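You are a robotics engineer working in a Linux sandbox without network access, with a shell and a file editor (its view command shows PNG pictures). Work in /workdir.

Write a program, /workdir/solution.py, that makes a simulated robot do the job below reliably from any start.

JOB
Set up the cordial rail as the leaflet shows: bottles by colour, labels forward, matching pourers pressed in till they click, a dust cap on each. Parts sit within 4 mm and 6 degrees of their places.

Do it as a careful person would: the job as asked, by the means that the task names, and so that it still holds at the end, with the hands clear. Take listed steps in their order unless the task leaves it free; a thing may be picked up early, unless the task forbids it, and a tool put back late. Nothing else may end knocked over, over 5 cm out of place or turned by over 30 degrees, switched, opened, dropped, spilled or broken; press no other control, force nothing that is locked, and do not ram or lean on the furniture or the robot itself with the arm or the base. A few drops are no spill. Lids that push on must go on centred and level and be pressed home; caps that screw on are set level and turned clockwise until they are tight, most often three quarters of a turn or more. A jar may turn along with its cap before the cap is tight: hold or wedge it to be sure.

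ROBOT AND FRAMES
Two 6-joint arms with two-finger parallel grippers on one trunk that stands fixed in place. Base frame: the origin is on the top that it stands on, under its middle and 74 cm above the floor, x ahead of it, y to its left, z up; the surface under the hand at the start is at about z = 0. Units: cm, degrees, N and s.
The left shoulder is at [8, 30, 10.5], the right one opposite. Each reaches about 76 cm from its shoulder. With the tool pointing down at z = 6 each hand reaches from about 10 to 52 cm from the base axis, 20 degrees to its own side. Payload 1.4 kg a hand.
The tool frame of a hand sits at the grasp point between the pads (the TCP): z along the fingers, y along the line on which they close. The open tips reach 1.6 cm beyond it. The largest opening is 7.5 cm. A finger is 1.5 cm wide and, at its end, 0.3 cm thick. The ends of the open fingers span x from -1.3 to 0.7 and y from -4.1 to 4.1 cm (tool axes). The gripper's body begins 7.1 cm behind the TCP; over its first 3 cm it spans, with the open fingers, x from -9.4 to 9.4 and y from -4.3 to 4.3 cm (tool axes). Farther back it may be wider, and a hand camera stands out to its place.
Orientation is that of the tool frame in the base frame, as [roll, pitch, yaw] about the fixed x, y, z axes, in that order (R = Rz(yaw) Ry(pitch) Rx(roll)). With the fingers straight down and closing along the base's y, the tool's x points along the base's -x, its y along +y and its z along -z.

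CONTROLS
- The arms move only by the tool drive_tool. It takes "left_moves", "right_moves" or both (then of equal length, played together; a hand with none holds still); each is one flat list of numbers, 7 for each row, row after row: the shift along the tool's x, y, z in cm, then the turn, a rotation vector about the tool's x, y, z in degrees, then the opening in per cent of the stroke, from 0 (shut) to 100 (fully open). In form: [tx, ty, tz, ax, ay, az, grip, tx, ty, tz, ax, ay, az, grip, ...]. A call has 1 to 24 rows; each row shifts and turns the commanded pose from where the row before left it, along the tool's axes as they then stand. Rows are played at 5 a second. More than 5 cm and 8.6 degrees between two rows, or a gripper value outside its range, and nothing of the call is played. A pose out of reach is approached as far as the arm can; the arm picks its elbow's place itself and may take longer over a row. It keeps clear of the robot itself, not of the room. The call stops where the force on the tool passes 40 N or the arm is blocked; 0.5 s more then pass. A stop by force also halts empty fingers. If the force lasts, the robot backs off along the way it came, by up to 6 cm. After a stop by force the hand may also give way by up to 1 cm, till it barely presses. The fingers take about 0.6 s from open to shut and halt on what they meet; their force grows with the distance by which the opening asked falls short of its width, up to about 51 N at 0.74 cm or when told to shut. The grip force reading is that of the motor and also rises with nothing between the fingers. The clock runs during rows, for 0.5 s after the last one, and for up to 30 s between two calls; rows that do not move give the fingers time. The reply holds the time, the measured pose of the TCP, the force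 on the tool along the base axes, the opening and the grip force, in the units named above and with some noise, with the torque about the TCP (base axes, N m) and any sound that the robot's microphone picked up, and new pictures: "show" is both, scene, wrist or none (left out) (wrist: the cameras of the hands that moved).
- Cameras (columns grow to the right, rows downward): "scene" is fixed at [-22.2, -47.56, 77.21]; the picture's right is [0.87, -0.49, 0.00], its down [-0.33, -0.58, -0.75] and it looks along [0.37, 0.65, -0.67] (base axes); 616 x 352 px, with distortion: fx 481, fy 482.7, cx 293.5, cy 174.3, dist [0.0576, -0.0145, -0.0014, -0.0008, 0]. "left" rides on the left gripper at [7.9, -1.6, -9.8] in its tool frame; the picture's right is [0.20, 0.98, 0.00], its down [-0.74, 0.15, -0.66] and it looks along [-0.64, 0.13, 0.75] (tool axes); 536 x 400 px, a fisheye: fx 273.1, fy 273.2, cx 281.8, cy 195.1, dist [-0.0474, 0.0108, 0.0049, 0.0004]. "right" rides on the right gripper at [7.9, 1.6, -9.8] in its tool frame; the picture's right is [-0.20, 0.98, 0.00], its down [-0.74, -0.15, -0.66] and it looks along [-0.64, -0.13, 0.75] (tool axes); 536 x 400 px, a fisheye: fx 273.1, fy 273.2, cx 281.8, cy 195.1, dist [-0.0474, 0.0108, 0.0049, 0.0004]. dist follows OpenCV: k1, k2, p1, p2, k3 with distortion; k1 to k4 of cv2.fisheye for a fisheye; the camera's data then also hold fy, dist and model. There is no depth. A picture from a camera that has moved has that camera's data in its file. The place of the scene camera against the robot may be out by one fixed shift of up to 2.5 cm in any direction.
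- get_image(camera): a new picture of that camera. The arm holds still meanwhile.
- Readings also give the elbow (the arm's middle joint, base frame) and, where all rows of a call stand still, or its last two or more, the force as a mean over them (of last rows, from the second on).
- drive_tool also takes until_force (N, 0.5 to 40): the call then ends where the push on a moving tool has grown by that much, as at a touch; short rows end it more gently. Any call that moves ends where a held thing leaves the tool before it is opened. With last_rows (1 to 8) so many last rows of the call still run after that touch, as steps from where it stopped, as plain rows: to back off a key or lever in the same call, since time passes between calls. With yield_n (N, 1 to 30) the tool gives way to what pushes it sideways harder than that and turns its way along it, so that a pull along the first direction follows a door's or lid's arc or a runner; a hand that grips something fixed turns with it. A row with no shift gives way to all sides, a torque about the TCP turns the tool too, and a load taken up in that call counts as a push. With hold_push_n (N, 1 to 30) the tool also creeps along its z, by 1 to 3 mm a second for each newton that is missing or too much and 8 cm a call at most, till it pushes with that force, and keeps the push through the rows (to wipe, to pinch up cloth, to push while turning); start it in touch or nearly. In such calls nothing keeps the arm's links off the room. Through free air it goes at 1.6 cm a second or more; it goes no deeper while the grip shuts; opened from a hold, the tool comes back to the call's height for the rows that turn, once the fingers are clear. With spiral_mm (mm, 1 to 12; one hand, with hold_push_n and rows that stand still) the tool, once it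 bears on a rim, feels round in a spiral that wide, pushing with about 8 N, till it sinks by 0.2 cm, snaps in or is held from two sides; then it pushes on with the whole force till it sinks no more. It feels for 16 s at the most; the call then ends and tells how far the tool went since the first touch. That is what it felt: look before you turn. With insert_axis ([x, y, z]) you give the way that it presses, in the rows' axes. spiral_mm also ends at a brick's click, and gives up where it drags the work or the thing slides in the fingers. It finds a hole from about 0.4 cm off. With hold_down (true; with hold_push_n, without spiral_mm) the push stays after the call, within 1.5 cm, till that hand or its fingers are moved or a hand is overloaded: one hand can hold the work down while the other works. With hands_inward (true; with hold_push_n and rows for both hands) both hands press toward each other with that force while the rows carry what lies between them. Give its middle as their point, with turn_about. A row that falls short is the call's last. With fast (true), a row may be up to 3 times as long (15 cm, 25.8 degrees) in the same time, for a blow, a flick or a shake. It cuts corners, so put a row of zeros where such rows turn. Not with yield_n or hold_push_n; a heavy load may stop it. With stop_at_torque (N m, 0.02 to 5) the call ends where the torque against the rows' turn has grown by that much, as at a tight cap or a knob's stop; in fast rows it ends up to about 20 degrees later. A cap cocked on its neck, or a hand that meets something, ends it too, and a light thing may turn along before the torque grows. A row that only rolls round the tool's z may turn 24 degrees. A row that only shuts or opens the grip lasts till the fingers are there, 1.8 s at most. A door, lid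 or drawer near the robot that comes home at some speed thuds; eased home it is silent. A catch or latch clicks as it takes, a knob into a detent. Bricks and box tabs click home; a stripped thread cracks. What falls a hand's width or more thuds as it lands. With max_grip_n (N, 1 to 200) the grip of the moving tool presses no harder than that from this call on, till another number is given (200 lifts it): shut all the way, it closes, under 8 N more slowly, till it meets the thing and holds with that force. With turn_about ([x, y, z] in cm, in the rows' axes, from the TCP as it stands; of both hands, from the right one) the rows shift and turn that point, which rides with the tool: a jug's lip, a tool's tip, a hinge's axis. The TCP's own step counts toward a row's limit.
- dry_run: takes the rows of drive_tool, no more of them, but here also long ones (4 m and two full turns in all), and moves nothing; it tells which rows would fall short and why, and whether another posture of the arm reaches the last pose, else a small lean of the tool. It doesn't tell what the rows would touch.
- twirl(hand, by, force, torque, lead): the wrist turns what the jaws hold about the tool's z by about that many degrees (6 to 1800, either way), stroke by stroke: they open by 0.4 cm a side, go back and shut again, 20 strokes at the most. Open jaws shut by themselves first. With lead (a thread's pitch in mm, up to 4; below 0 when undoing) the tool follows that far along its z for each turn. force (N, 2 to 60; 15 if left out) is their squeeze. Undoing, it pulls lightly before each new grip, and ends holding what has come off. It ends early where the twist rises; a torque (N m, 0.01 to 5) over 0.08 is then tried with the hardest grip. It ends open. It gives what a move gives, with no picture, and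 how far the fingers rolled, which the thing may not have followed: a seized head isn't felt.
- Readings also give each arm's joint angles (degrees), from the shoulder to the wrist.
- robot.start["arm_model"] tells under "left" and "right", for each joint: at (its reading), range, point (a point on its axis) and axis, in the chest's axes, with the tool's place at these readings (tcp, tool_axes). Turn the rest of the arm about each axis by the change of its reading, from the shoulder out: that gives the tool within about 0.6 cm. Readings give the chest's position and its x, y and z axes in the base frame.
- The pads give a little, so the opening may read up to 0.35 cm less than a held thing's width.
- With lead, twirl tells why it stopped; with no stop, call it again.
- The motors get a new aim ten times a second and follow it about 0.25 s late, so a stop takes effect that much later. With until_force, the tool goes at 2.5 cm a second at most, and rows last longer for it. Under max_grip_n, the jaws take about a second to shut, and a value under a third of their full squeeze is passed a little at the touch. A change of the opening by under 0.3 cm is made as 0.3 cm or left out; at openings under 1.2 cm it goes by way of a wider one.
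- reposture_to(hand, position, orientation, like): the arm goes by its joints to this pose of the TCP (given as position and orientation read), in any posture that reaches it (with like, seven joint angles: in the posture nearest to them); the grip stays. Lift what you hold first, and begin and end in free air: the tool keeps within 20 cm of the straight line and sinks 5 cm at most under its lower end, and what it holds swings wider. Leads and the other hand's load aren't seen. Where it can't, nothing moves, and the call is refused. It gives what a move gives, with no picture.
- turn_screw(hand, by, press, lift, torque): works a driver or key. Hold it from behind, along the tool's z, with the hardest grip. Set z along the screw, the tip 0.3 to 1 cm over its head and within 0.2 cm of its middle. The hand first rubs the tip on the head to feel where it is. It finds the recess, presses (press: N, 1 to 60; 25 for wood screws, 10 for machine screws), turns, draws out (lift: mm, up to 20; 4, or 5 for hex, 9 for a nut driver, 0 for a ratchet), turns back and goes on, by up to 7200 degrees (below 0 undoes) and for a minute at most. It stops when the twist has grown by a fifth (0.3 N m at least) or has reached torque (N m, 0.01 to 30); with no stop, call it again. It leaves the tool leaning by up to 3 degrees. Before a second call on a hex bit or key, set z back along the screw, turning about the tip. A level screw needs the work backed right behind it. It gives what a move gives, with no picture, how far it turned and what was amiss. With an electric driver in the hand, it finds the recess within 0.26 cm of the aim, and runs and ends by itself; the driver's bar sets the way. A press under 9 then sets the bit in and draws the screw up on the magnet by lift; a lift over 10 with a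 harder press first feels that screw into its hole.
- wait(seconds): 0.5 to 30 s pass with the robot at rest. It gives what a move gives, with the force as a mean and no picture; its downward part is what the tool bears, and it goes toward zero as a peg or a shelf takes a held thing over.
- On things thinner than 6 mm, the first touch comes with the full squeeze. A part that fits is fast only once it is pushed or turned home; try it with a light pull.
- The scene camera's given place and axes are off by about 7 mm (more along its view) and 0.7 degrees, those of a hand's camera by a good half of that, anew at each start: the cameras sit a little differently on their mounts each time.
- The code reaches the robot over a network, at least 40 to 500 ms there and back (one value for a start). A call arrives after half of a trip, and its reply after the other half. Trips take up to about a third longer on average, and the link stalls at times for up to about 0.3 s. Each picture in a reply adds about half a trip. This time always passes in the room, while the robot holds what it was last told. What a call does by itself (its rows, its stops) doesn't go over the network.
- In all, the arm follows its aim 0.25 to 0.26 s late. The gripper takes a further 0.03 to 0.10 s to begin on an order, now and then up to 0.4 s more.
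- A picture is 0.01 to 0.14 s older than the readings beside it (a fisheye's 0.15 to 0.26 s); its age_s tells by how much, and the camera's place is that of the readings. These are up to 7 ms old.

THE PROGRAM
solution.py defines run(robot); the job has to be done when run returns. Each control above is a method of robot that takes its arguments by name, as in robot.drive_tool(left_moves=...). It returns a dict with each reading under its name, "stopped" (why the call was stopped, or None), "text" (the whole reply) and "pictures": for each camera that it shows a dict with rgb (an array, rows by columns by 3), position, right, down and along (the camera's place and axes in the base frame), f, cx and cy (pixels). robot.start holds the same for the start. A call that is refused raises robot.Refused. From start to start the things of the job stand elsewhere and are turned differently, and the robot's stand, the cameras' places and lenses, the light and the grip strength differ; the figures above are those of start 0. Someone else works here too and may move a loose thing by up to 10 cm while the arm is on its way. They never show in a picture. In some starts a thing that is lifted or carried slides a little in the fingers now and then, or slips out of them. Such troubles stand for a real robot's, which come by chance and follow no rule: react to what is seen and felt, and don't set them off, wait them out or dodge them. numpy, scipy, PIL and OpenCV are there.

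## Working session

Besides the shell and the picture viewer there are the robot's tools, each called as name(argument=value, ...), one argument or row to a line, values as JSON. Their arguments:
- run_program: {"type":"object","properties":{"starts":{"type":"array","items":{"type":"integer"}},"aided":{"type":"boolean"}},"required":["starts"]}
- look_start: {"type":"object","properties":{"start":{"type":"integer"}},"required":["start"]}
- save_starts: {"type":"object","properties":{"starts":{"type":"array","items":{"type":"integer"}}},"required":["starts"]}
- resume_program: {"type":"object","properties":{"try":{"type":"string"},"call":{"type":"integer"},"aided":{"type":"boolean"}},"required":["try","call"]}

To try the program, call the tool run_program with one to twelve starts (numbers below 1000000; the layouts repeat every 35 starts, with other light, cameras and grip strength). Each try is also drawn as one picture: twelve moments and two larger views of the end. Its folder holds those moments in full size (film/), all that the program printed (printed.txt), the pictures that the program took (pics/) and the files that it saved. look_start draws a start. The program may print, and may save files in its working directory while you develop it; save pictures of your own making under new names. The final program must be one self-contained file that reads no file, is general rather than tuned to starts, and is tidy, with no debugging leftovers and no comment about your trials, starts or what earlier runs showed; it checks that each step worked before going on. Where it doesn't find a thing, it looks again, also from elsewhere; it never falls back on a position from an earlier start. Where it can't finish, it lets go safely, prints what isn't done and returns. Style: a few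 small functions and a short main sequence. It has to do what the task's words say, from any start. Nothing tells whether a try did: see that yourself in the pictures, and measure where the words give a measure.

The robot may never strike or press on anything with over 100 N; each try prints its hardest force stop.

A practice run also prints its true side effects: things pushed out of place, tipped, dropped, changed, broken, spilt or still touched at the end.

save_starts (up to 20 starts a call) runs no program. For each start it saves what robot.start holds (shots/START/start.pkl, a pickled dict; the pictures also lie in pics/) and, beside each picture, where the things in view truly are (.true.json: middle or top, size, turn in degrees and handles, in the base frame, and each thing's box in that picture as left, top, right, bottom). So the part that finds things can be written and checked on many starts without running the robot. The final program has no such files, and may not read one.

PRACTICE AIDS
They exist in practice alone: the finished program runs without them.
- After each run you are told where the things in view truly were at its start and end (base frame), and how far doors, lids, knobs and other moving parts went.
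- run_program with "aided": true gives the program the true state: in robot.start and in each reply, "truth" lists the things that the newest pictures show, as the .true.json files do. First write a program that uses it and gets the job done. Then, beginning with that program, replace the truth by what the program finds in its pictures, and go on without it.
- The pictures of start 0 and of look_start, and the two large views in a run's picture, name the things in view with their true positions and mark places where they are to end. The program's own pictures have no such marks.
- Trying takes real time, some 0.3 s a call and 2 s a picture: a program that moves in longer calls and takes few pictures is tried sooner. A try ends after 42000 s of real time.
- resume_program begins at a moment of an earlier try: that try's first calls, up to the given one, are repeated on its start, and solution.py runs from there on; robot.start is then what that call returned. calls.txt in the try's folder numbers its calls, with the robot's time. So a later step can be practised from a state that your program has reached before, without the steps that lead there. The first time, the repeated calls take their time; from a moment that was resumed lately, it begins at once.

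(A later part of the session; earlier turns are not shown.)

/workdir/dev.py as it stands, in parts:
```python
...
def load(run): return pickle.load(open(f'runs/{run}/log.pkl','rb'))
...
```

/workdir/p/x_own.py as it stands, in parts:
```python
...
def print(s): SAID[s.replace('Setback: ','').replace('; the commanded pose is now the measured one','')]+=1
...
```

```bash
cd /workdir && sed -n 995,1210p solution.py
```

```text
KEEP_OUT = [rod((0, 0, 0), (0, 0, 5), 5.3)] + [Solid(shift(x, y), half, radius) for x, y, _ in BASES.values()
                                               for half, radius in (((3.8, 10.2, 7.1), 1.1), ((0, 0, 15.5), 6.2))]


class Bench:
    """The arms and all that is known about the table."""

    def __init__(self, robot):
        self.arms = [Arm(robot, name, self) for name in BASES]
        self.fixtures, self.things, self.cramped, self.tries, self.busy = {}, [], [], [], self.arms[0]
        self.views, self.looks = deque(maxlen=30), 0

    def solids(self, *ignored):
        """All that stands in the room, but for some things and what is carried."""
        carried = [arm.held for arm in self.arms]
        return robot_solids() + [solid for thing in (*self.fixtures.values(), *self.things)
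                                 if thing not in ignored and thing.base not in carried for solid in thing.solids()]


def limbs(arm, joints):
    """Solids round an arm in a posture, and round what it carries."""
    frames = links(arm.base, joints)
    shoulder, elbow, wrist = (frame[:3, 3] for frame in frames[1:4])
    palm, fingers, camera = apply(frames[6], ((-CRANK, 0, -6), (-1, 0, -1.5), (10, 0, -11)))
    return ([rod(shoulder, elbow, 7.5), rod(elbow, wrist, 7), rod(wrist, palm, 8), rod(palm, fingers, 3.5), rod(palm, camera, 3.5)]
            + [solid for thing in arm.bench.things if thing.base is arm.held for solid in thing.solids()])


def unsure_zones(bench):
    return [rod(thing.middle * (1, 1, -4), thing.middle * (1, 1, 2), 9) for thing in bench.things if thing.unsure]


def obstacles(bench, *ignored):
    return KEEP_OUT + bench.solids(*ignored)


def clearance(arm, joints, solids, gap, thing=None, in_hand=None, floor=0.0):
    """For each posture, the least room between the arm, with a thing in its hand, and the solids or the table."""
    frames, balls = links(arm.base, joints), body_balls(arm.name, gap)
    parts = [(frames[index], own) for index, own in balls.items()] + ([(frames[6] @ in_hand, thing.balls())] if thing else [])
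    room = np.full(len(joints), 10.0)
    for frame, own in parts if len(joints) else ():
        middle = own[:, :3].mean(0)
        middles, span = apply(frame, middle)[:, 0], (norm(own[:, :3] - middle, axis=1) + own[:, 3]).max()
        centres = apply(frame, own[:, :3])
        room = np.minimum(room, (centres[..., Z] - own[:, 3]).min(1) - floor)
        for solid in solids:
            near = solid.distance(middles) - span < room
            if near.any():
                room[near] = np.minimum(room[near], (solid.distance(centres[near]) - own[:, 3]).min(1))
    return room


def waypoints(arm, ends, count):
    """Random postures about and above the way between two, with the hand tilted much as it is on that way."""
    noise = RANDOM.normal((0, -0.6, -0.6, 0, 0, 0), (0.8, 1, 1, 0.6, 0.3, 0.4), (count, 6)) * RANDOM.uniform(3, 40, (count, 1))
    noise[:, 3] -= noise[:, 1] + noise[:, 2]
    nodes = ends[0] + RANDOM.uniform(-0.4, 1.4, (count, 1)).clip(0, 1) * (ends[1] - ends[0]) + noise
    return nodes.clip(LOWEST + arm.offsets + 4, HIGHEST + arm.offsets - 4)


def route(arm, goal):
    """Postures that lead to a goal with as much room as can be had, and keep a held bottle about upright."""
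    ends, groups = np.array([arm.joints, goal]), (arm.bench.solids(), KEEP_OUT, unsure_zones(arm.bench), limbs(arm.other, arm.other.joints))

    def rooms(joints):
        return np.array([clearance(arm, joints, solids, arm.gap, arm.held, arm.in_hand) for solids in groups if solids])

    def margin(joints):
        free, near_ends = rooms(joints), (end_rooms[:, None] - 0.25 + 0.2 * cdist(joints * LEVERS, ends * LEVERS)).min(-1)
        allowed = arm.leeway(joints) >= min(0, arm.leeway(ends).min())
        if arm.held and arm.held.kind == "bottle":
            upright = (links(arm.base, np.vstack([ends, joints]))[-1] @ arm.in_hand)[:, Z, Z]
            allowed &= upright[2:] > upright[:2].min() - 0.08
        return np.where(allowed, np.where(free < near_ends, free, np.inf).min(0), -9)

    end_rooms = rooms(ends)
    for least in (5, 3.5, 3, 2.5, 2, 1.6, 1.3, 1.1, 1):
        nodes = waypoints(arm, ends, 600)
        path = shortest_path(np.vstack([ends, nodes[margin(nodes) > least][:90]]),
                             lambda a, b: margin(refined((a, b), 1.0)).min() > least)
        if path is not None:
            return path
    raise NoWay(f"the {arm.name} arm finds no free way")


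def shortest_path(nodes, is_free):
    """The way from the first node to the second; edges are checked when it would take them, and doubted beside blocked ones."""
    apart = cdist(nodes * LEVERS, nodes * LEVERS)
    lengths, checked = apart + 4, set()
    for _ in range(200):
        before = dijkstra(lengths, indices=1, return_predecessors=True)[1]
        if before[0] < 0:
            break
        path = [0]
        while path[-1] != 1:
            path.append(before[path[-1]])
        for edge in sorted(set(zip(path, path[1:])) - checked, key=min):
            if not is_free(*nodes[list(edge)]):
                doubt = 1 + 0.15 * np.exp(-np.maximum.outer(*apart[list(edge)]) / 15)
                lengths *= doubt * doubt.T
                lengths[edge] = lengths[edge[::-1]] = 0
                break
            checked.add(edge)
        else:
            return nodes[path[1:]]
    return None


def mirrored(arm, joints):
    side = np.sign(arm.base[Y])
    return np.multiply(joints, (side, 1, 1, 1, side, side))


def park(arm):
    posture = mirrored(arm, LEANING_AWAY if arm.leans_away else PARKED)
    if np.abs(arm.joints - posture).max() > 10:
        arm.follow(route(arm, posture))


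def make_room(arm, coming):
    """Parks an arm, leaning away if the other one's coming posture needs that; it changes over only while that is far off."""
    now, then = clearance(arm.other, np.array([arm.other.joints, coming]), limbs(arm, mirrored(arm, PARKED)), arm.other.gap, floor=-9)
    if arm.leans_away != (then < 1) and (now > 6 or not arm.other.held):
        if now < 6:
            park(arm.other)
        arm.leans_away = then < 1
    park(arm)


def travel(arm, joints, looks=()):
    """Goes to a posture; so many cm before it, it looks whether the loose things are still where they were."""
    if not arm.other.held:
        make_room(arm.other, joints)
    path = refined(np.vstack([arm.joints, route(arm, joints)]), 1.0)
    steps = norm(np.diff(links(arm.base, path)[-1][:, :3, 3], axis=0), axis=1)
    *legs, last = np.split(path, np.searchsorted(np.cumsum(steps), steps.sum() - np.array(looks)))
    for leg in filter(len, legs):
        arm.follow(leg)
        watch(look(arm))
    arm.follow(last, pace=2.5 if arm.held else 3.5)
    arm.take_command()


def back_off(arm, solids):
    """Draws a hand a little way back from where it is, by the way with the most room."""
    ways = unit(RANDOM.normal(0, 0.7, (150, 3)) - arm.tool[:3, Z])
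    paths = joints_for(arm.base, shift(*np.multiply.outer(ways.T, np.arange(1, 6))) @ arm.tool)
    usable = arm.leeway(paths).min(1) > min(0, arm.leeway(arm.joints))
    room = clearance(arm, paths[usable].reshape(-1, 6), solids, arm.gap, arm.held, arm.in_hand)
    costs = np.exp(-room).reshape(-1, 5).mean(1) - 0.3 * ways[usable] @ (UP if arm.held else -arm.tool[:3, Z])
    if usable.any():
        arm.follow(paths[usable][costs.argmin()], pace=1.0)


def look(arm):
    view = View(arm, arm.robot.get_image(camera=arm.name)["pictures"][arm.name]["rgb"])
    arm.bench.views.append(view)
    arm.bench.looks += 1
    return view


def watch(view):
    bench, other = view.arm.bench, limbs(view.arm.other, view.arm.other.joints)
    for thing in bench.things:
        if not thing.place and not thing.unsure and gone(thing, view, obstacles(bench, thing) + unsure_zones(bench) + other):
            thing.unsure, thing.since = True, view.number
            raise Setback(f"the {thing.name} is no longer where it was")


def viewpoint(arm, things, dislike):
    """The cost of the best posture for a look at some things, and that posture; dislike rates the directions to the eye."""
    axes = np.vstack([apply(thing.pose, np.outer(np.linspace(-0.5, thing.length, 4), UP)) for thing in things])
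    points, mask = np.vstack(axes[:, None] + ring(2.2, 0, np.arange(0, 360, 120))), open_pixels(arm, arm.gap)
    other = limbs(arm.other, arm.other.joints if arm.other.held else mirrored(arm.other, PARKED))
    best = RANDOM.uniform(LOWEST, HIGHEST, (250, 6))
    for spread in (40, 15, 8, 4):
        joints = np.vstack([best, RANDOM.normal(best.repeat(100, 0), spread)])
        joints = joints[arm.leeway(joints) > 4]
        cameras = links(arm.base, joints)[-1] @ arm.mount
        eyes, sights = cameras[:, :3, 3], cameras[:, :3, 3] - axes.mean(0)
        cost = (np.abs(norm(sights, axis=1) - 20) + 0.06 * norm((joints - arm.joints) * LEVERS, axis=1) + dislike(unit(sights))
                + 80 * (1 + (unit(sights) * (cameras[:, :3, :3] @ CLEAR_SIGHT)).sum(1)))
        few = cost.argsort()[:300]
        covered = sample(mask, project(arm.lens, apply(inv(cameras[few]), points))) == 0
        for solid in arm.bench.solids(*things) + other[:5]:
            covered |= solid.hides(points, eyes[few, None])
        room = clearance(arm, joints[few], obstacles(arm.bench) + unsure_zones(arm.bench) + other, arm.gap)
        cost = cost[few] + 80 * covered.mean(1) + 100 * (4 - room).clip(0)
        best = joints[few[cost.argsort()[:30]]]
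    return cost.min(), best[0]


def look_at(bench, things, earlier):
    """A free hand's picture of things, across the earlier ones or else across a lying thing; a label's edge is to show."""
    def dislike(sights):
        cost = 60 * (sights[:, Z] - (0.38 if things[0].middle[Z] > 7 else 0.75)) ** 2
        if things[0].kind == "bottle":
            x, y, _ = (sights @ things[0].pose[:3, :3]).T
            cost += np.abs(np.abs(angle_of(y, x)) - 52) / 3
        if not things[0].upright and not earlier:
            cost += 150 * (sights @ things[0].pose[:3, Z]) ** 2
        return cost + sum(30 * (unit(sights[:, :2]) @ unit((view.eye - things[0].middle)[:2])) ** 2 for view in earlier[-1:])

    options = [(*viewpoint(arm, things, dislike), arm) for arm in bench.arms if not arm.held]
    cost, joints, arm = min(options, key=lambda option: option[0])
    if cost > 250:
        raise NoWay(f"the {things[0].name} cannot be looked at")
    travel(arm, joints)
    return look(arm)


# ---------------------------------------------------------------- choosing a grasp

SPINS = np.arange(0, 360, 10)
```

```bash
cd /workdir && sed -n 1484,1680p solution.py; sed -n 1800,1924p solution.py
```

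```text
def holding(arm):
    return arm.held and abs(arm.gap - arm.held_by.width) < 0.25 + 0.15 * arm.held_by.width


def reach_for(move):
    """Brings the open fingers round a thing, measuring it twice on the way."""
    arm, thing, grip = move.arm, move.thing, move.grip
    planned, point = (level(thing.pose) if thing.upright else thing.pose) @ move.hold, apply(thing.pose, grip.height * UP)[0]

    def measured():
        if not refit(thing, look(arm), LOOSE[thing.kind] if thing.place else None):
            thing.unsure, thing.since = not thing.place, arm.bench.looks
            raise Setback(f"the {thing.name} is not where it was")
        return shift(*apply(thing.pose, grip.height * UP)[0] - point) @ planned

    if move.cost == np.inf:
        raise Setback(f"no hand can get at the {thing.name}")
    arm.grip(grip.opening, grip.force)
    travel(arm, arm.solve(planned @ BACK), () if thing.place else (19, 12, 6))
    tool = measured()
    arm.creep(tool @ BACK, 1.0, 0.2)
    arm.slide(tool @ shift(z=-1))
    arm.creep(measured(), 0.4, 0.1)


def grasp(move):
    arm, thing, grip = move.arm, move.thing, move.grip
    arm.handled, arm.held_by = thing, grip
    reach_for(move)
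    arm.grip(0, grip.force)
    pivot = inv(arm.tool) @ thing.pose @ shift(z=grip.height)
    squared = nudge(np.r_[pivot[:3, 3] * (1, 0, 1), np.degrees(np.cross(pivot[:3, Z], pivot[:3, Z] * (1, 0, 1)))])
    arm.held, arm.in_hand = thing, squared @ shift(*-pivot[:3, 3]) @ pivot @ shift(z=-grip.height)
    if not holding(arm):
        raise Setback(f"the {thing.name} is not between the fingers")
    if thing.kind == "bottle":
        arm.bear(BOTTLE_WEIGHT, arm.joints)


def carry(move):
    arm, thing = move.arm, move.thing
    grasp(move)
    thing.place, thing.moves, thing.clicked = None, thing.moves + 1, False
    arm.slide(LIFTS[thing.kind] @ arm.tool)
    refit_held(arm, [look(arm)])
    put(arm, move.place)


def trim(move):
    """Turns and centres a bottle in its pocket without lifting it out."""
    arm = move.arm
    grasp(move)
    look_on(arm.other, [arm.held])
    for _ in range(2):
        if measure(arm, move.place):
            arm.creep(shift(z=0.1) @ move.place.pose @ inv(arm.in_hand), 0.3, 0.08)
    let_go(arm)


def press(move):
    grasp(move)
    push_home(move.arm)
    let_go(move.arm)


def look_on(arm, things):
    """Brings a free hand to where it sees the other one's work from the side, if there is room for that."""
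    arm.looks_on = False
    if not arm.leans_away:
        with suppress(NoWay):
            look_at(arm.bench, things, [look(arm.other)])
            arm.looks_on = True


def measure(arm, place):
    """Measures the held thing and any seat for it, also from the side if the other hand looks on; tells whether that worked."""
    if not place.seat:
        return refit_held(arm, [look(arm)])
    sides, own = [look(arm.other)] if arm.other.looks_on else [], look(arm)
    for side in sides:
        side.open &= ~hand_pixels(arm.other.lens, inv(side.pose) @ arm.tool, arm.gap)
    refit(place.seat, own)
    return refit_held(arm, [aligned(side, place.seat, arm.bench.solids(place.seat) + arm.held.solids()) for side in sides] + [own])


def hover(arm, places):
    """Brings the held thing over the handiest of the places; tells that place, and the thing's spin there."""
    thing, tools = arm.held, np.array([place.pose @ turn(Z, SPINS) @ inv(arm.in_hand) for place in places])
    costs = awkwardness(arm, thing, arm.held_by, tools, obstacles(arm.bench)) + strain(arm, thing, tools).clip(0, 10) / 5
    costs += label_costs(thing, SPINS) + [[place.cost] for place in places]
    if np.isinf(costs).all():
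        raise Setback(f"the {thing.name} cannot be set down as it is held")
    best = np.unravel_index(costs.argmin(), costs.shape)
    place, spin = places[best[0]], turn(Z, SPINS[best[1]])
    travel(arm, arm.solve(LIFTS[thing.kind] @ tools[best]))
    if place.seat:
        look_on(arm.other, [replace(thing, pose=place.pose @ spin), thing])
    return place, spin


def lower(arm, place, aside):
    """Lines the held thing up over its place, so much aside, and lets it down; tells whether it went in."""
    def over(height):
        return shift(z=height) @ place.pose @ aside @ inv(arm.in_hand)

    for height, tolerance in ((place.entry + 0.9, 0.2), (place.entry + 0.35, 0.08)) if place.seat else ((1.0, 0.3),):
        unseen = not measure(arm, place) and place.seat
        if unseen or norm(twist(inv(arm.tool) @ over(height))[3:]) > 15:
            return False
        arm.creep(over(height), 0.5, tolerance)
    bind = BINDS[arm.held.kind] if place.seat else 0
    for step in arm.line_to(over(bind), 0.35):
        arm.correct(step)
        if (arm.tool - step)[Z, 3] > 0.7:
            break
    seen = measure(arm, place)
    off = (arm.held.pose - place.pose)[:3, 3]
    return not place.seat or (seen and off[Z] < bind + 0.9 and norm(off[:2]) < 0.7 and arm.held.pose[Z, Z] > 0.97)


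def push_home(arm):
    """Presses the held thing straight down into its seat, harder and harder, till it clicks or gives way."""
    thing, start = arm.held, arm.joints
    sink = arm.solve(shift(z=-np.clip((thing.pose - thing.place.pose)[Z, 3], 0.2, 1.2)) @ arm.tool) - start
    arm.heading = np.sign(sink) * (np.abs(sink) > 0.2 * np.abs(sink).max())
    for force in range(3, PRESS_FORCES[thing.kind] + 1, 3):
        off = (thing.pose - thing.place.pose)[:3, 3]
        enough = thing.clicked or (thing.kind == "cap" and np.abs(arm.aim - arm.motors).max() > 18.5)
        if holding(arm) and not enough and off[Z] > -1 and norm(off[:2]) < 1.3:
            arm.bear(-force, start + sink * min(1, force / 21))


def put(arm, place=None):
    """Sets the held thing down at a place, or else wherever that is handy, presses it home in a seat, and lets go."""
    thing, places = arm.held, [place] if place else list(spare_places(arm.bench, arm.held, (0, 0, 0, 0.4, 0.7, 1, 2, 3)))
    for probe in PROBES:
        place, spin = hover(arm, places)
        if lower(arm, place, shift(*probe) @ spin):
            thing.place = place.seat and place
            if thing.place and thing.kind in PRESS_FORCES and strain(arm, thing, arm.tool) < 8:
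                park(arm.other)
                arm.grip(0, SEAT_GRIPS[thing.kind].force)
                push_home(arm)
            return let_go(arm)
        arm.slide(shift(z=max(0.3, (LIFTS[thing.kind] @ place.pose - thing.pose)[Z, 3])) @ arm.tool)
    raise Setback(f"the {thing.name} does not go in")


def let_go(arm):
    park(arm.other)
    arm.relax()
    thing, arm.held = arm.held, None
    thing.since = arm.bench.looks
    arm.grip(arm.held_by.opening, 10)
    refit(thing, look(arm), LOOSE[thing.kind])
    arm.slide(arm.tool @ BACK)


def recover(arm):
    """Frees a hand after a setback: it eases off, backs away, and puts what it still carries on the table."""
    thing, bench = arm.held, arm.bench
    if thing and (thing.place or not holding(arm)):
        arm.relax()
        arm.take_command()
        arm.held, thing.since = None, bench.looks
        if not thing.place:
            lose(bench, thing)
    if arm.opening == 0 and not arm.held:
        arm.grip(max(arm.gap + 1.8, arm.held_by.opening), 10)
    solids = obstacles(bench) + limbs(arm.other, arm.other.joints)
    if clearance(arm, arm.joints[None], solids, arm.gap, arm.held, arm.in_hand) < 3:
        back_off(arm, solids)
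    arm.take_command()
    if arm.held:
        put(arm)


def lose(bench, thing):
    """Takes a thing, and all that sat on it, to have fallen onto the table somewhere below."""
    thing.pose = shift(z=(not thing.upright) - thing.pose[Z, 3]) @ thing.pose
    thing.unsure, thing.place, thing.done = True, None, False
    for rider in bench.things:
        if rider.place and rider.place.seat is thing:
            lose(bench, rider)


# ---------------------------------------------------------------- the job

SURVEY = (((-40, 103, 80, 0, -15), (95, 60, 25, -10, -45, -75)),
          ((-27, 100, 78, 25, -105), (-35, 10, 55, 100, 135)),
          ((-22, 92, 70, -28, 108), (75, 30, -15, -60)))
PARTS = [*product(("bottle", "pourer"), range(len(COLOURS)), (1,)), ("cap", DARK, len(COLOURS))]
SEATED = (0.15, 0.15, 0.4, 0.7, 0.7, 10)
TOLERANCES = {"bottle": (0.45, 0.6, 3.5), "pourer": (0.4, 0.4, 1), "cap": (0.4, 0.3, 1)}
MOST_TRIES, MOST_STEPS = 15, 90
    for thing in missing:
        lose(bench, thing)


def places_for(bench, kind, colours=range(len(COLOURS))):
    """Where the things of a kind belong: bottles behind their tags, pourers in bottles of their colour, caps on pourers."""
    rail, seats = bench.fixtures["rail"], [thing for thing in bench.things if thing.place and thing.colour in colours]
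    if kind == "bottle":
        return [Place(shift(0, POCKETS[rail.tags.index(colour)], POCKET_FLOOR) @ turn(Z, 180), rail, 3.0, colour) for colour in colours]
    if kind == "pourer":
        return [Place(shift(z=PLUG_HEIGHT), seat, 2.0, seat.colour) for seat in seats if seat.kind == "bottle"]
    return [Place(shift(z=CAP_HEIGHT), seat, 4.4) for seat in seats if seat.kind == "pourer"]


def first_of(bench, pairs, places):
    """Of pairs of a thing and a place, the one that is easiest now and would suffer most from waiting."""
    urgency = crowding(bench, pairs[0][0].kind, places)
    return min(pairs, key=lambda pair: min(plan_move(bench, *pair).cost, 14) + 3 * pair[0].tries - urgency[places.index(pair[1])])


def bring_out(bench, thing, places):
    """Moves a thing to a free part of the table, where it waits for its turn, if a closer look bears out the need."""
    thing.tries += 1
    examine(bench, thing)
    if boxed_in(bench, places) is thing:
        move = plan_clearing(bench, thing) or plan_take(bench, thing, obstacles(bench, thing))
        carry(move)


def advance(bench, kind, places):
    """Works on the thing that is easiest to bring to one of the places."""
    if any(arm.held for arm in bench.arms):
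        clear_hands(bench)
    for thing in bench.things:
        if thing.unsure:
            examine(bench, thing)
    if kind == "bottle" and (thing := boxed_in(bench, places)):
        return bring_out(bench, thing, places)
    pairs = ([(thing, thing.place) for thing in bench.things if thing.place in places]
             or [(thing, place) for thing, place in product(bench.things, places)
                 if (thing.kind, thing.colour, thing.place) == (kind, place.colour, None)])
    if not pairs:
        bench.tries += places
        return search(bench)
    thing, place = first_of(bench, pairs, places)
    thing.tries += 1
    bench.tries.append(place)
    aside, high, turned = misfit(thing) if thing.place else (np.inf,) * 3
    if not thing.place:
        examine(bench, thing)
    if kind != "bottle" and aside < 0.8:
        press(plan_in_seat(bench, thing))
    elif len(stack_of(bench, thing)) > 1:
        trim(plan_in_seat(bench, thing))
    else:
        move = plan_clearing(bench, thing) or plan_move(bench, thing, place, detours=turned > 15)
        (trim if move.place and high < 1 and turned < 15 else carry)(move)


def next_places(bench):
    """The kind of thing whose turn it is in the leaflet's order, and its places that are not right yet.

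    A pocket that its neighbours would put out of reach is finished before the others are begun.
    """
    filled = [thing.place for thing in bench.things if thing.done]
    for colours, kind in product((bench.cramped, range(len(COLOURS))), BULK):
        if places := [place for place in places_for(bench, kind, colours) if place not in filled and bench.tries.count(place) < MOST_TRIES]:
            return kind, places
    return None


def review(bench, places):
    """Inspects the pockets in which one of these places is filled."""
    for thing in bench.things:
        if thing.place in places:
            attempt(inspect, bench, thing.base)


def undone(bench):
    """The parts that are not as the leaflet shows."""
    done = [(thing.base.colour, thing.kind) for thing in bench.things if thing.done]
    return [f"the {kind} of the {name} cordial" for (colour, name), kind in product(enumerate(COLOURS), BULK) if (colour, kind) not in done]


def clear_hands(bench):
    for arm in sorted(bench.arms, key=lambda arm: not arm.held):
        if arm.held:
            put(arm)
        park(arm)


def attempt(step, bench, *arguments):
    """Takes a step; if it meets with a setback, the hands are freed for the next."""
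    try:
        step(bench, *arguments)
    except TROUBLES as setback:
        print(f"Setback: {setback}")
        for arm in bench.arms:
            if arm.held or arm is bench.busy:
                arm.mishaps.append(arm.tool)
        for arms in [*permutations((bench.busy, bench.busy.other))] * 3:
            try:
                for arm in arms:
                    recover(arm)
                return
            except TROUBLES as further:
                print(f"While freeing the hands: {further}")


def run(robot):
    bench = Bench(robot)
    for aside in (0, -12, -24):
        if not bench.fixtures:
            attempt(take_stock, bench, aside)
    for _ in range(MOST_STEPS):
        if not (task := bench.fixtures and next_places(bench)):
            break
        kind, places = task
        attempt(advance, bench, kind, places)
        review(bench, places)
        if not next_places(bench):
            review(bench, places_for(bench, "bottle"))
    attempt(clear_hands, bench)
    print("Not done: " + ", ".join(undone(bench)) if undone(bench) else "The rail is set up.")
```

```bash
cd /workdir && sed -n 116,190p solution.py; sed -n 210,398p solution.py; sed -n 897,903p solution.py; grep -n get_image runs/055_start1048/calls.txt | tail -8; ls runs/055_start1048/; ls runs/055_start1048/pics | sort -n | tail -8
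```

```text
    return Solid(pointing(start + span / 2, span), (0, 0, norm(span) / 2), radius)


# ---------------------------------------------------------------- kinematics

BASES = {"left": np.array([6.0, 30.0, 10.5]), "right": np.array([6.0, -30.0, 10.5])}
SHOULDER, UPPER, FORE, WRIST, HAND, CRANK, BEND = 2.0, 26.4, 25.22, 7.4, 16.6, 4.4, 13.76
LOWEST = np.array([-144.0, -86.0, 22.0, -86.0, -80.0, -117.0])
HIGHEST = np.array([144.0, 116.0, 172.0, 86.0, 80.0, 117.0])
JOINT_AXES = (Z, Y, Y, Y, X, Z)
LINK_WEIGHTS = ((1, (0, 0, UPPER / 2), 12.8), (2, (0, 0, FORE / 2), 8.8), (3, (0, 0, WRIST), 4.9), (5, (0.3, 0, 7), 8.8))


def links(base, joints):
    """The frames of the six joints and, last, that of the tool."""
    q = np.moveaxis(joints, -1, 0)
    steps = (shift(*base), shift(SHOULDER), shift(z=UPPER), shift(z=FORE), shift(z=WRIST), np.eye(4))
    frames = [np.eye(4)]
    for step, axis, angle in zip(steps, JOINT_AXES, (q[0], q[1], q[2] - BEND, q[3] + BEND, q[4], q[5])):
        frames.append(frames[-1] @ step @ turn(axis, angle))
    return frames[1:] + [frames[-1] @ shift(CRANK, 0, HAND)]


def joints_for(base, tool):
    """Joint angles that put the tool at a pose; NaN where it is too far."""
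    x, y, z = np.moveaxis(apply(tool, (-CRANK, 0, -HAND))[..., 0, :] - base, -1, 0)
    swing = angle_of(y, x)
    hand = turn(Z, -swing) @ tool
    dip = (np.arctan2(hand[..., 0, 2], hand[..., 2, 2]) + 1) % (2 * np.pi) - 1
    out, up = np.hypot(x, y) - SHOULDER - WRIST * np.sin(dip), z - WRIST * np.cos(dip)
    cosine = (out ** 2 + up ** 2 - UPPER ** 2 - FORE ** 2) / (2 * UPPER * FORE)
    elbow = np.arccos(np.where(np.abs(cosine) < 1, cosine, np.nan))
    lean = np.arctan2(out, up) - np.arctan2(FORE * np.sin(elbow), UPPER + FORE * cosine)
    return np.stack([swing, np.degrees(lean), np.degrees(elbow) + BEND, np.degrees(dip - lean - elbow) - BEND,
                     -np.degrees(np.arcsin(np.clip(hand[..., 1, 2], -1, 1))),
                     angle_of(hand[..., 1, 0], hand[..., 1, 1])], -1)


def torques(frames, point, force):
    """Joint torques (N m) from a force at a point."""
    return np.stack([(np.cross(point - frame[..., :3, 3], force) * frame[..., :3, axis]).sum(-1)
                     for frame, axis in zip(frames, JOINT_AXES)], -1) / 100


def sag(joints, load=0.0):
    """How far the links hang beyond their motors, through play and flex, with a weight in the hand."""
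    frames = links(np.zeros(3), joints)
    torque = sum(torques(frames, apply(frames[link], middle)[..., 0, :], -weight * UP) * (np.arange(6) <= link)
                 for link, middle, weight in LINK_WEIGHTS + ((6, (0, 0, 0), load),))
    play = np.tanh(torque / (1, 0.5, 0.5, 0.1, 0.1, 0.1)) * (0, 0.21, 0.2, 0.27, 0.19, 0.19)
    return play + torque * (0, 0.04, 0.04, 0.17, 0.17, 0.17)


def body_balls(name, gap):
    """Balls (x, y, z, radius) that fill the upper arm, the forearm, the wrist and the hand, by their frame's index."""
    fingers = [(x, side * (gap / 2 + radius), z, radius) for side in (-1, 1)
               for z, back, front, radius, count in ((1.45, -0.7, 0.45, 0.15, 2), (0.7, -1.25, 0.55, 0.2, 3),
                                                     (-0.2, -1.9, 0.6, 0.28, 3), (-1.4, -2.9, 0.7, 0.45, 3),
                                                     (-2.8, -4.1, 0.75, 0.8, 3), (-4.5, -6.1, 0.9, 1.3, 3),
                                                     (-6.3, -9.0, 1.1, 1.5, 4))
               for x in np.linspace(back + radius, front - radius, count)]
    plate = [(x, y, -8.7, 2.2) for x in (-7.9, -4.2, -0.5) for y in (-2.9, 0, 2.9)]
    side = np.sign(MOUNTS[name][Y, 3])
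    camera = [(8.7, 1.75 * side, -10.7, 2.4), (5, side, -11.2, 1.9), (1.5, 0, -11.2, 1.9)]
    return {1: np.array([(0, 0, z, 4.2) for z in np.linspace(19, UPPER, 3)]),
            2: np.array([(-4.5 * (1 - z / FORE), 0, z, 4.3) for z in np.linspace(2, FORE, 6)]),
            3: np.array([(-6.6, 0, WRIST, 4.3), (-5, 0, 4, 3.5)]),
            6: np.array(fingers + plate + camera + [(-CRANK, 0, z, 3.8) for z in (-12, -15.5, -19)])}


# ---------------------------------------------------------------- cameras

MOUNTS = {"left": shift(7.87, -1.45, -9.75) @ turn(Z, 78.35) @ turn(X, -41.07),
          "right": shift(7.99, 1.62, -9.74) @ turn(Z, 101.75) @ turn(X, -41.07)}


FRICTION = np.array([0.45, 0.85, 1.05, 1.0, 0.75, 0.7])
STIFFNESS = np.radians([80, 80, 80, 10, 10, 10])
LEVERS = np.array([0.7, 0.7, 0.6, 0.42, 0.3, 0.15])
STROKE = 7.5
RANDOM = np.random.default_rng(0)


def refined(path, step):
    """A path of postures with more of them in between, about so many cm apart."""
    return np.vstack([np.linspace(a, b, int(norm((b - a) * LEVERS) / step) + 2) for a, b in zip(path, path[1:])])


def paced(path, pace):
    """One posture for each row along a path, easing in and out."""
    path = refined(path, 1.0)
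    tools = links(np.zeros(3), path)[-1]
    covered = np.r_[0, np.cumsum(norm(twist(inv(tools[:-1]) @ tools[1:]) * (1, 1, 1, 0.5, 0.5, 0.5), axis=1) + 1e-6)]
    rows = np.arange(1, covered[-1] / pace + 5)
    marks = np.cumsum(np.minimum(rows, rows[::-1]).clip(0, 4))
    return np.transpose([np.interp(marks / marks[-1] * covered[-1], covered, angles) for angles in path.T])


def spring(motors, load):
    """How far the soft motors have to be aimed beyond their place to bear a load, or to press with a negative one."""
    frames = links(np.zeros(3), motors)
    return torques(frames, frames[-1][..., :3, 3], load * UP) / STIFFNESS


class Arm:
    """One arm. Its motors are what the robot reads; its joints are where the links really stand."""

    def __init__(self, robot, name, bench):
        self.robot, self.name, self.bench, self.lens = robot, name, bench, robot.start["pictures"][name]
        self.heading, self.friction, self.opening, self.load = np.zeros(6), FRICTION, STROKE, 0.0
        self.handled = self.held = self.held_by = self.in_hand = self.tip_pixels = self.table_colour = None
        self.mishaps, self.looks_on, self.leans_away = [], False, False
        self.set_errors(np.zeros(15))
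        self.read(robot.start)
        self.first_bent, self.first_position = self.bent, robot.start[name + "_position"]
        self.aim, self.command = self.motors, self.reading

    def set_errors(self, errors):
        """Takes on six joint offsets, the shift and turn of the camera on its mount, and the shift of the base."""
        self.errors, self.offsets = errors, errors[:6]
        self.mount, self.base = MOUNTS[self.name] @ nudge(errors[6:12]), BASES[self.name] + errors[12:]

    def read(self, reply):
        roll, pitch, yaw = reply[self.name + "_orientation"]
        self.reading = shift(*reply[self.name + "_position"]) @ turn(Z, yaw) @ turn(Y, pitch) @ turn(X, roll)
        self.motors, self.gap = joints_for(BASES[self.name], self.reading), reply[self.name + "_finger_gap"]
        self.posture = reply[self.name + "_joint angles"]
        if self.handled:
            self.handled.clicked |= any(sound in str(reply.get("heard")) for sound in ("click", "snap"))
        if self.held:
            self.held.pose = self.tool @ self.in_hand

    @property
    def other(self):
        return self.bench.arms[self is self.bench.arms[0]]

    @property
    def bent(self):
        return self.motors + sag(self.motors, self.load) - self.heading * (0.16, 0, 0, 0, 0, 0)

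    @property
    def joints(self):
        return self.bent + self.offsets

    @property
    def tool(self):
        return links(self.base, self.joints)[-1]

    def leeway(self, joints):
        """How far postures are from the end of a joint's range, or from bringing the wrist over the base."""
        wrist = UPPER * np.sin(np.radians(joints[..., 1])) + FORE * np.sin(np.radians(joints[..., 1:3].sum(-1) - BEND))
        wrist = SHOULDER + wrist + WRIST * np.sin(np.radians(joints[..., 1:4].sum(-1)))
        ranges = np.minimum(joints - self.offsets - LOWEST, HIGHEST - joints + self.offsets).min(-1)
        return np.nan_to_num(np.minimum(ranges, 3 * (wrist - 4)), nan=-99)

    def solve(self, tools):
        joints = joints_for(self.base, tools)
        if np.min(self.leeway(joints)) < -2:
            raise Setback("a pose is out of reach")
        return joints

    def play(self, aims, **options):
        """Sends motor angles as steps of the tool. A stop ends a press; a row that falls short leaves it on."""
        rows, before, self.bench.busy = [], self.command, self
        for tool in links(BASES[self.name], np.array(aims))[-1]:
            whole = twist(inv(self.command) @ tool)
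            for left in range(int(max(norm(whole[:3]) / 4.8, norm(whole[3:]) / 8.4)) + 1, 0, -1):
                step = np.round(twist(inv(self.command) @ tool) / left, 2)
                self.command = self.command @ nudge(step)
                rows += [*step.tolist(), round(100 * self.opening / STROKE, 1)]
        for first in range(0, len(rows), 7 * 24):
            try:
                reply = self.robot.drive_tool(**{self.name + "_moves": rows[first:first + 7 * 24]}, **options)
            except self.robot.Refused as refusal:
                raise Setback(str(refusal)) from refusal
            self.read(reply)
            if reply["stopped"] or "out of reach" in reply["text"]:
                if reply["stopped"] or self.load >= 0:
                    self.aim, before, self.load = self.motors, self.reading, max(self.load, 0)
                self.command = before
                raise Setback(reply["stopped"] or f"the {self.name} arm fell short")
        self.aim = aims[-1]

    def follow(self, path, pace=3.5):
        """Moves through postures, leading each motor by its friction, which it learns on the way."""
        goals = paced(np.vstack([self.joints, path]), pace) - self.offsets
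        reached, run, aims = self.motors, np.zeros(6), []
        for goal in goals - sag(goals, self.load):
            moving = np.abs(goal - reached) > np.where(np.sign(goal - reached) == self.heading, 0, 0.2)
            heading = np.where(moving, np.sign(goal - reached), self.heading)
            run = run * (heading == self.heading) + moving * np.abs(goal - reached)
            reached, self.heading = np.where(moving, goal, reached), heading
            aims.append(reached + heading * self.friction + spring(reached, self.load))
        self.play(aims + aims[-1:])
        felt = np.clip(self.lead * self.heading, 0.4 * FRICTION, 1.6 * FRICTION)
        self.friction = np.where(run > 1.5, 0.65 * self.friction + 0.35 * felt, self.friction)

    @property
    def lead(self):
        return self.aim - self.motors - spring(self.motors, self.load)

    def line_to(self, tool, step):
        whole = twist(inv(self.tool) @ tool)
        count = int(norm(whole * (1, 1, 1, 0.1, 0.1, 0.1)) / step) + 1
        return self.tool @ nudge(np.outer(np.arange(1, count + 1) / count, whole))

    def slide(self, tool):
        self.follow(self.solve(self.line_to(tool, 0.5)), pace=1.0)
        self.expect(tool)

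    def expect(self, tool):
        if norm((self.tool - tool)[:3, 3]) > 1.3 + 0.6 * abs(self.load):
            raise Setback(f"the {self.name} hand is held up")

    def correct(self, tool):
        """One step toward a pose nearby; no motor leads by much more than its friction, so a touch stays light."""
        step = self.solve(tool) - self.joints
        moving = np.abs(step) * LEVERS > np.where(np.sign(step) == self.heading, 0.01, 0.06)
        lead = np.clip(self.lead * np.sign(step), 0.75 * self.friction, 2 * self.friction) * np.sign(step)
        self.heading = np.where(moving, np.sign(step), self.heading)
        self.play(self.aim + np.outer((0.6, 1, 1), moving * (step + lead - self.lead)))

    def creep(self, tool, step, tolerance):
        """Goes to a pose nearby in small steps, correcting each by the readings."""
        for pose in self.line_to(tool, step)[:-1]:
            self.correct(pose)
            self.expect(pose)
        for _ in range(7):
            if norm(np.r_[(self.tool - tool)[:3, 3] * (1, 1, 0.5), 0.08 * twist(inv(tool) @ self.tool)[3:]]) > tolerance:
                self.correct(tool)

    def bear(self, load, joints):
        """Eases over to aiming at a posture with a load in the hand, or pressing down there with a negative one."""
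        rows, self.load = int(abs(load - self.load) / 1.5) + 3, load
        aim = joints - self.offsets - sag(self.motors, load) + self.heading * self.friction + spring(self.motors, load)
        self.play(np.linspace(self.aim, aim, rows)[1:])

    def relax(self):
        """Eases off until the motors neither push nor pull."""
        for _ in range(1 + (self.load < 0)):
            rest = self.motors + sag(self.motors, self.load) - sag(self.motors)
            rows, self.load = int(abs(self.load) / 2.5) + 3, 0.0
            self.play(np.linspace(self.aim, rest, rows)[1:])

    def grip(self, opening, force=200):
        self.opening = min(opening, STROKE)
        self.play([self.aim] * 4, max_grip_n=force)

    def take_command(self):
        """Makes sure of the commanded pose, which rows only move by steps that the robot may cut short."""
        command = links(BASES[self.name], self.aim)[-1]
        angles = Rotation.from_matrix(command[:3, :3]).as_euler("xyz", degrees=True)
        with suppress(self.robot.Refused):
            self.read(self.robot.reposture_to(hand=self.name, position=command[:3, 3].tolist(),
                                              orientation=angles.tolist(), like=self.posture))
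            self.command = command


# ---------------------------------------------------------------- pictures and self-calibration

FINGERTIPS = np.array([(0.48, -3.96, 1.6), (0.48, 3.96, 1.6)])
FINGER = np.array([(0.4, 0, 1.6), (0.4, 0.25, 1.6), (-0.55, 0, 1.6), (-2.9, 0, -1.5), (-9, 0.3, -6.6),
                   (0.9, 0.3, -7), (0.8, 2.5, -4.7), (0.9, 2.6, -7)])
SPREADS = np.array([0.35, 0.35, 0.35, 3, 2, 2] + [0.4] * 3 + [0.3] * 3 + [3] * 3)


def robot_solids():
    mast = [rod((0, 0, 0), (0, 0, 5), 4.8), rod((0, 0, 0), (0, 0, 13), 3.8), rod((0.5, 0, 11), (-15.8, 0, 56), 3)]
    return mast + [solid for x, y, _ in BASES.values()
                   for solid in (Solid(shift(x, y, 0.3), (3.8, 10.2, 0.6)), rod((x, y, 0), (x, y, 14), 4.5))]

949:949 1987.6 s get_image
953:953 1999.3 s get_image
958:958 2031.6 s get_image
960:960 2034.1 s get_image
962:962 2036.6 s get_image
965:965 2039.9 s get_image
968:968 2044.2 s get_image
976:976 2055.8 s get_image
calls.txt
film
film.png
pics
printed.txt
solution.py
1026_left.json
1026_left.png
1030_left.json
1030_left.png
1033_left.json
1033_left.png
1041_left.json
1041_left.png
```

```bash
cd /workdir && sed -n 940,1010p runs/055_start1048/calls.txt | tr '\n' ';'; echo; for n in 1026 1033 1041; do python3 -c "
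import json;d=json.load(open('runs/055_start1048/pics/${n}_left.json'));print({k:v for k,v in d.items()})"; done; python3 - <<'E'
import cv2,glob,os,numpy as np
fs=sorted(glob.glob('runs/055_start1048/pics/*.png'),key=lambda f:int(os.path.basename(f).split('_')[0]))[-8:]
print(fs)
ims=[cv2.resize(cv2.imread(f)[::-1,::-1],(400,298)) for f in fs]
cv2.imwrite('tmp/m.png',np.vstack([np.hstack(ims[:4]),np.hstack(ims[4:])]))
E
nproc; ls; cat p/x_tap.py p/x_mid.py p/x_own.py; cat mk.sh
```

```text
940 1965.0 s drive_tool;941 1965.9 s reposture_to;942 1966.0 s get_image;943 1971.8 s drive_tool;944 1972.6 s reposture_to;945 1972.7 s get_image;946 1982.5 s drive_tool;947 1986.6 s drive_tool;948 1987.5 s reposture_to;949 1987.6 s get_image;950 1996.5 s drive_tool;951 1998.4 s drive_tool;952 1999.2 s reposture_to;953 1999.3 s get_image;954 2009.3 s drive_tool;955 2024.1 s drive_tool;956 2029.6 s drive_tool;957 2031.4 s drive_tool;958 2031.6 s get_image;959 2033.9 s drive_tool;960 2034.1 s get_image;961 2036.5 s drive_tool;962 2036.6 s get_image;963 2039.0 s drive_tool;964 2039.8 s reposture_to;965 2039.9 s get_image;966 2041.5 s drive_tool;967 2044.0 s drive_tool;968 2044.2 s get_image;969 2045.8 s drive_tool;970 2047.0 s drive_tool;971 2048.3 s drive_tool;972 2049.5 s drive_tool;973 2051.6 s drive_tool;974 2053.0 s drive_tool;975 2055.7 s drive_tool;976 2055.8 s get_image;977 2078.9 s drive_tool;978 2079.7 s reposture_to;979 2105.0 s drive_tool;980 2105.9 s reposture_to;981 2106.7 s reposture_to;982 2110.0 s drive_tool;983 2131.2 s reposture_to;984 2155.5 s drive_tool;985 2156.4 s reposture_to;986 2157.2 s reposture_to;987 2160.1 s drive_tool;988 2182.8 s reposture_to;989 2209.4 s drive_tool;990 2210.3 s reposture_to;991 2211.1 s reposture_to;992 2214.2 s drive_tool;993 2247.1 s drive_tool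;994 2247.9 s reposture_to;995 2248.8 s reposture_to;996 2251.7 s drive_tool;997 2275.4 s reposture_to;998 2301.3 s drive_tool;999 2302.1 s reposture_to;1000 2303.0 s reposture_to;1001 2306.3 s drive_tool;1002 2330.8 s reposture_to;1003 2355.8 s drive_tool;1004 2356.7 s reposture_to;1005 2357.5 s reposture_to;1006 2360.6 s drive_tool;1007 2383.5 s reposture_to;1008 2416.4 s drive_tool;1009 2417.3 s reposture_to;1010 2418.1 s reposture_to;
{'position': [-16.15, -7.26, 32.74], 'right': [-0.7352, -0.6444, 0.2105], 'down': [-0.6269, 0.7645, 0.1501], 'along': [-0.2576, -0.0216, -0.966], 'f': 273.1, 'cx': 281.8, 'cy': 195.1, 'fy': 273.2, 'dist': [-0.0474, 0.0108, 0.0049, 0.0004], 'model': 'fisheye', 'age_s': 0.201}
{'position': [-12.31, -8.96, 23.81], 'right': [-0.6893, -0.7147, 0.1186], 'down': [-0.689, 0.6972, 0.1978], 'along': [-0.2241, 0.0546, -0.9731], 'f': 273.1, 'cx': 281.8, 'cy': 195.1, 'fy': 273.2, 'dist': [-0.0474, 0.0108, 0.0049, 0.0004], 'model': 'fisheye', 'age_s': 0.216}
{'position': [-11.88, -9.63, 26.64], 'right': [-0.6916, -0.7159, 0.0956], 'down': [-0.6917, 0.6946, 0.1976], 'along': [-0.2079, 0.0705, -0.9756], 'f': 273.1, 'cx': 281.8, 'cy': 195.1, 'fy': 273.2, 'dist': [-0.0474, 0.0108, 0.0049, 0.0004], 'model': 'fisheye', 'age_s': 0.216}
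['runs/055_start1048/pics/1013_left.png', 'runs/055_start1048/pics/1017_left.png', 'runs/055_start1048/pics/1022_left.png', 'runs/055_start1048/pics/1024_left.png', 'runs/055_start1048/pics/1026_left.png', 'runs/055_start1048/pics/1030_left.png', 'runs/055_start1048/pics/1033_left.png', 'runs/055_start1048/pics/1041_left.png']
2
anch.py
balls.py
benches.py
blk.py
c.py
cal0.py
captilt.py
chk.py
cl.py
dev.py
dump.py
e1.py
e2.py
e3.py
e4.py
e5.py
e6.py
ed.py
endpics.py
endt.py
ex.py
exall.py
expo.py
fin.py
final.py
final_052.py
fit2.py
fitk.py
g.py
gs.py
guard.pkl
hu.py
ins.py
lab.py
lay.pkl
lay.py
lb.py
lead.py
marg.py
mk.sh
mont.py
msgs.py
n.py
ov.py
p
p_ctx10
p_ctx11
p_ctx5
p_ctx6
p_ctx7
p_ctx8
p_ctx9
pics
raildim.py
rel.py
runs
sb.py
sfm.py
short.py
shots
sim.py
solution.py
src
st.py
start0
stock2.py
stock3.py
t110.py
t111.py
t112.py
t113.py
t114.py
t115.py
t116.py
t117.py
t118.py
t119.py
t120.py
t121.py
t122.py
t123.py
t124.py
t125.py
t126.py
t127.py
t128.py
t129.py
t130.py
t131.py
t132.py
t133.py
t134.py
t135.py
tilts.py
tmp
tools.py
top.py
tx.py
v.py
w.py
why.py
yawt.py

import pickle,sys,time,traceback,os
np.set_printoptions(precision=2,suppress=True,linewidth=200)
class Tap:
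    def __init__(s,robot):
        global TAP; TAP=s
        s.known={}; s.V=[]; s.r=robot; s.start=robot.start; s.Refused=robot.Refused; s.log=[('start',{},s.strip(robot.start))]; s.notes=[]; s.states=[]; s.t0=time.time()
    def strip(s,r):
        if 'truth' in r: r={**r,'truth':[s.known.setdefault(repr(t),t) for t in ({a:b for a,b in t.items() if 'box' not in a} for t in r['truth'])]}
        return {k:({c:{a:b for a,b in p.items() if a!='rgb'} for c,p in v.items()} if k=='pictures' else v) for k,v in r.items()}
    def __getattr__(s,n):
        def f(**k):
            r=getattr(s.r,n)(**k); s.log.append((n,k,s.strip(r))); return r
        return f
def tdump(t): return t and {k:(v.copy() if isinstance(v,np.ndarray) else v) for k,v in vars(t).items() if not isinstance(v,Place)}
def note(tag,thing=None,view=None,*a):
    if view and view.exact: thing=replace(thing,pose=view.tool@view.arm.mount@inv(view.pose)@thing.pose)
    TAP.notes.append((len(TAP.log)-1,tag,tdump(thing),view and view.index,a))
_init=View.__init__
def _vinit(s,*a):
    s.meta={}; _init(s,*a); s.index=s.number; s.meta.update(arm=s.arm.name,bent=s.bent,gap=s.gap,call=len(TAP.log)-1,run=None,truth=TAP.log[-1][2].get('truth')); TAP.V.append(s.meta)
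    b=cv2.imencode('.jpg',s.rgb,[cv2.IMWRITE_JPEG_QUALITY,93,cv2.IMWRITE_JPEG_SAMPLING_FACTOR,cv2.IMWRITE_JPEG_SAMPLING_FACTOR_444])[1].tobytes(); n=f'frames{s.number//300}.bin'
    with open(n,'ab') as f: s.meta['jpg']=(n,f.tell(),len(b)); f.write(b)
_place=View.place
def _vplace(s,play): _place(s,play); s.meta['play']=play
View.place=_vplace
View.__init__=_vinit
def state(bench,tag=''):
    TAP.states.append(dict(call=len(TAP.log)-1,tag=tag,n=len(TAP.V),things=[tdump(t) for t in bench.things],fix=[tdump(t) for t in bench.fixtures.values()],
      extra={'cramped':bench.cramped},
      places=[t.place and (t.place.offset,bench.things.index(t.place.seat) if t.place.seat in bench.things else -1,t.place.entry,t.place.colour) for t in bench.things],
      arms=[{**{k:v for k,v in vars(a).items() if k not in('robot','bench','held','lens','held_by','handled')},'held':bench.things.index(a.held) if a.held in bench.things else None,'held_by':a.held_by and vars(a.held_by)} for a in bench.arms]))
def save(bench):
    V=TAP.V
    pickle.dump((TAP.log,TAP.notes,TAP.states,V,{a.name:a.lens for a in bench.arms}),open('log.pkl','wb'))
def restore(robot,S,V,lens):
    robot.start={**robot.start,'pictures':lens}; bench=Bench(robot)
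    def th(d): t=Thing.__new__(Thing); vars(t).update(pickle.loads(pickle.dumps(d))); return t
    bench.things=[th(d) for d in S['things']]; bench.fixtures={d['kind']:th(d) for d in S['fix']}; vars(bench).update(S['extra'])
    for a,d in zip(bench.arms,S['arms']): vars(a).update(d); a.held=None if d['held'] is None else bench.things[d['held']]; a.held_by=a.held_by and Grip(**{k:v for k,v in a.held_by.items() if k in Grip.__dataclass_fields__})
    for t,p in zip(bench.things,S.get('places',())): t.place=p and Place(p[0],bench.things[p[1]] if p[1]>=0 else bench.fixtures['rail'],*p[2:])
    if 'opened' in globals(): bench.views=[]
    for d in V:
        v=View.__new__(View); vars(v).update(d); v.meta={k:x for k,x in d.items() if k!='rgb'}; TAP.V.append(v.meta); v.arm=bench.arms[d['arm']=='right']; v.features=v.tints=None; v.exact=False; v.index=v.number=bench.looks; v.place(v.play); bench.looks+=1
        if 'opened' in globals() or v.rgb.size>9: bench.views.append(v)
    return bench
import glob
def load5(run):
    L=pickle.load(open(f'/workdir/runs/{run}/log.pkl','rb'))
    if run[:3] in('026','028','029'):
        for s in L[2]: s['n']=sum(v['call']<=s['call'] for v in L[3])
    return L
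def with_pics(run,log,V):
    for d in V: d['run']=d['run'] or run; d['rgb']=np.zeros((1,1,3),np.uint8)
    for d in V if 'opened' in globals() else V[-30:]:
        if 'jpg' in d and os.path.exists(n:=f"/workdir/runs/{d['run']}/{d['jpg'][0]}"): d['rgb']=cv2.imdecode(np.fromfile(n,np.uint8,d['jpg'][2],offset=d['jpg'][1]),1)
    return V
def resumed(robot,run,k):
    log,notes,S,V,lens=load5(run); return restore(robot,S[k],with_pics(run,log,V[:S[k]['n']]),lens)
import builtins,collections
SAID=collections.Counter()
def print(s): SAID[s.replace('Setback: ','').replace('; the commanded pose is now the measured one','')]+=1
def run(robot):
    robot=Tap(robot); robot.start={**robot.r.wait(seconds=0.5),'pictures':pickle.load(open('/workdir/shots/'+open('/workdir/tmp/mid').read().strip()+'/start.pkl','rb'))['pictures']}; bench=resumed(robot,*RESUME) if RESUME else Bench(robot)
    S0=pickle.load(open('/workdir/shots/'+open('/workdir/tmp/mid').read().strip()+'/start.pkl','rb'))
    for a in bench.arms:
        b=Arm(type('R',(),{'start':S0})(),a.name,None); a.first_bent,a.first_position=b.first_bent,b.first_position
    try:
        for aside in (0,-12,-24):
            if not bench.fixtures: attempt(take_stock,bench,aside); state(bench,'stock')
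        work(bench)
    except Exception: print(traceback.format_exc()[-600:])
    finally: builtins.print(' | '.join(f'{k} x{n}' if n>1 else k for k,n in SAID.items())); state(bench,'end'); save(bench)
import builtins,collections
SAID=collections.Counter()
def print(s): SAID[s.replace('Setback: ','').replace('; the commanded pose is now the measured one','')]+=1
def run(robot):
    robot=Tap(robot); bench=resumed(robot,*RESUME) if RESUME else Bench(robot)
    try:
        for aside in (0,-12,-24):
            if not bench.fixtures: attempt(take_stock,bench,aside); state(bench,'stock')
        work(bench)
    except Exception: print(traceback.format_exc()[-600:])
    finally: builtins.print(' | '.join(f'{k} x{n}' if n>1 else k for k,n in SAID.items())); state(bench,'end'); save(bench)
def look_on(arm,things): arm.looks_on=False
#!/bin/bash
# mk.sh [run state] -> practice build
cd /workdir; cat p/[a-j]_*.py p/x_tap.py p/${X:-x_run}.py > solution.py
if [ -n "$1" ]; then echo "RESUME=('$1',$2)" >> solution.py; python3 -c "
import pickle;S=pickle.load(open('runs/$1/log.pkl','rb'))[2][$2];print('resume call',S['call'],S['tag'])"; else echo "RESUME=None" >> solution.py; fi
python3 -c "import ast;ast.parse(open('solution.py').read())"
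```

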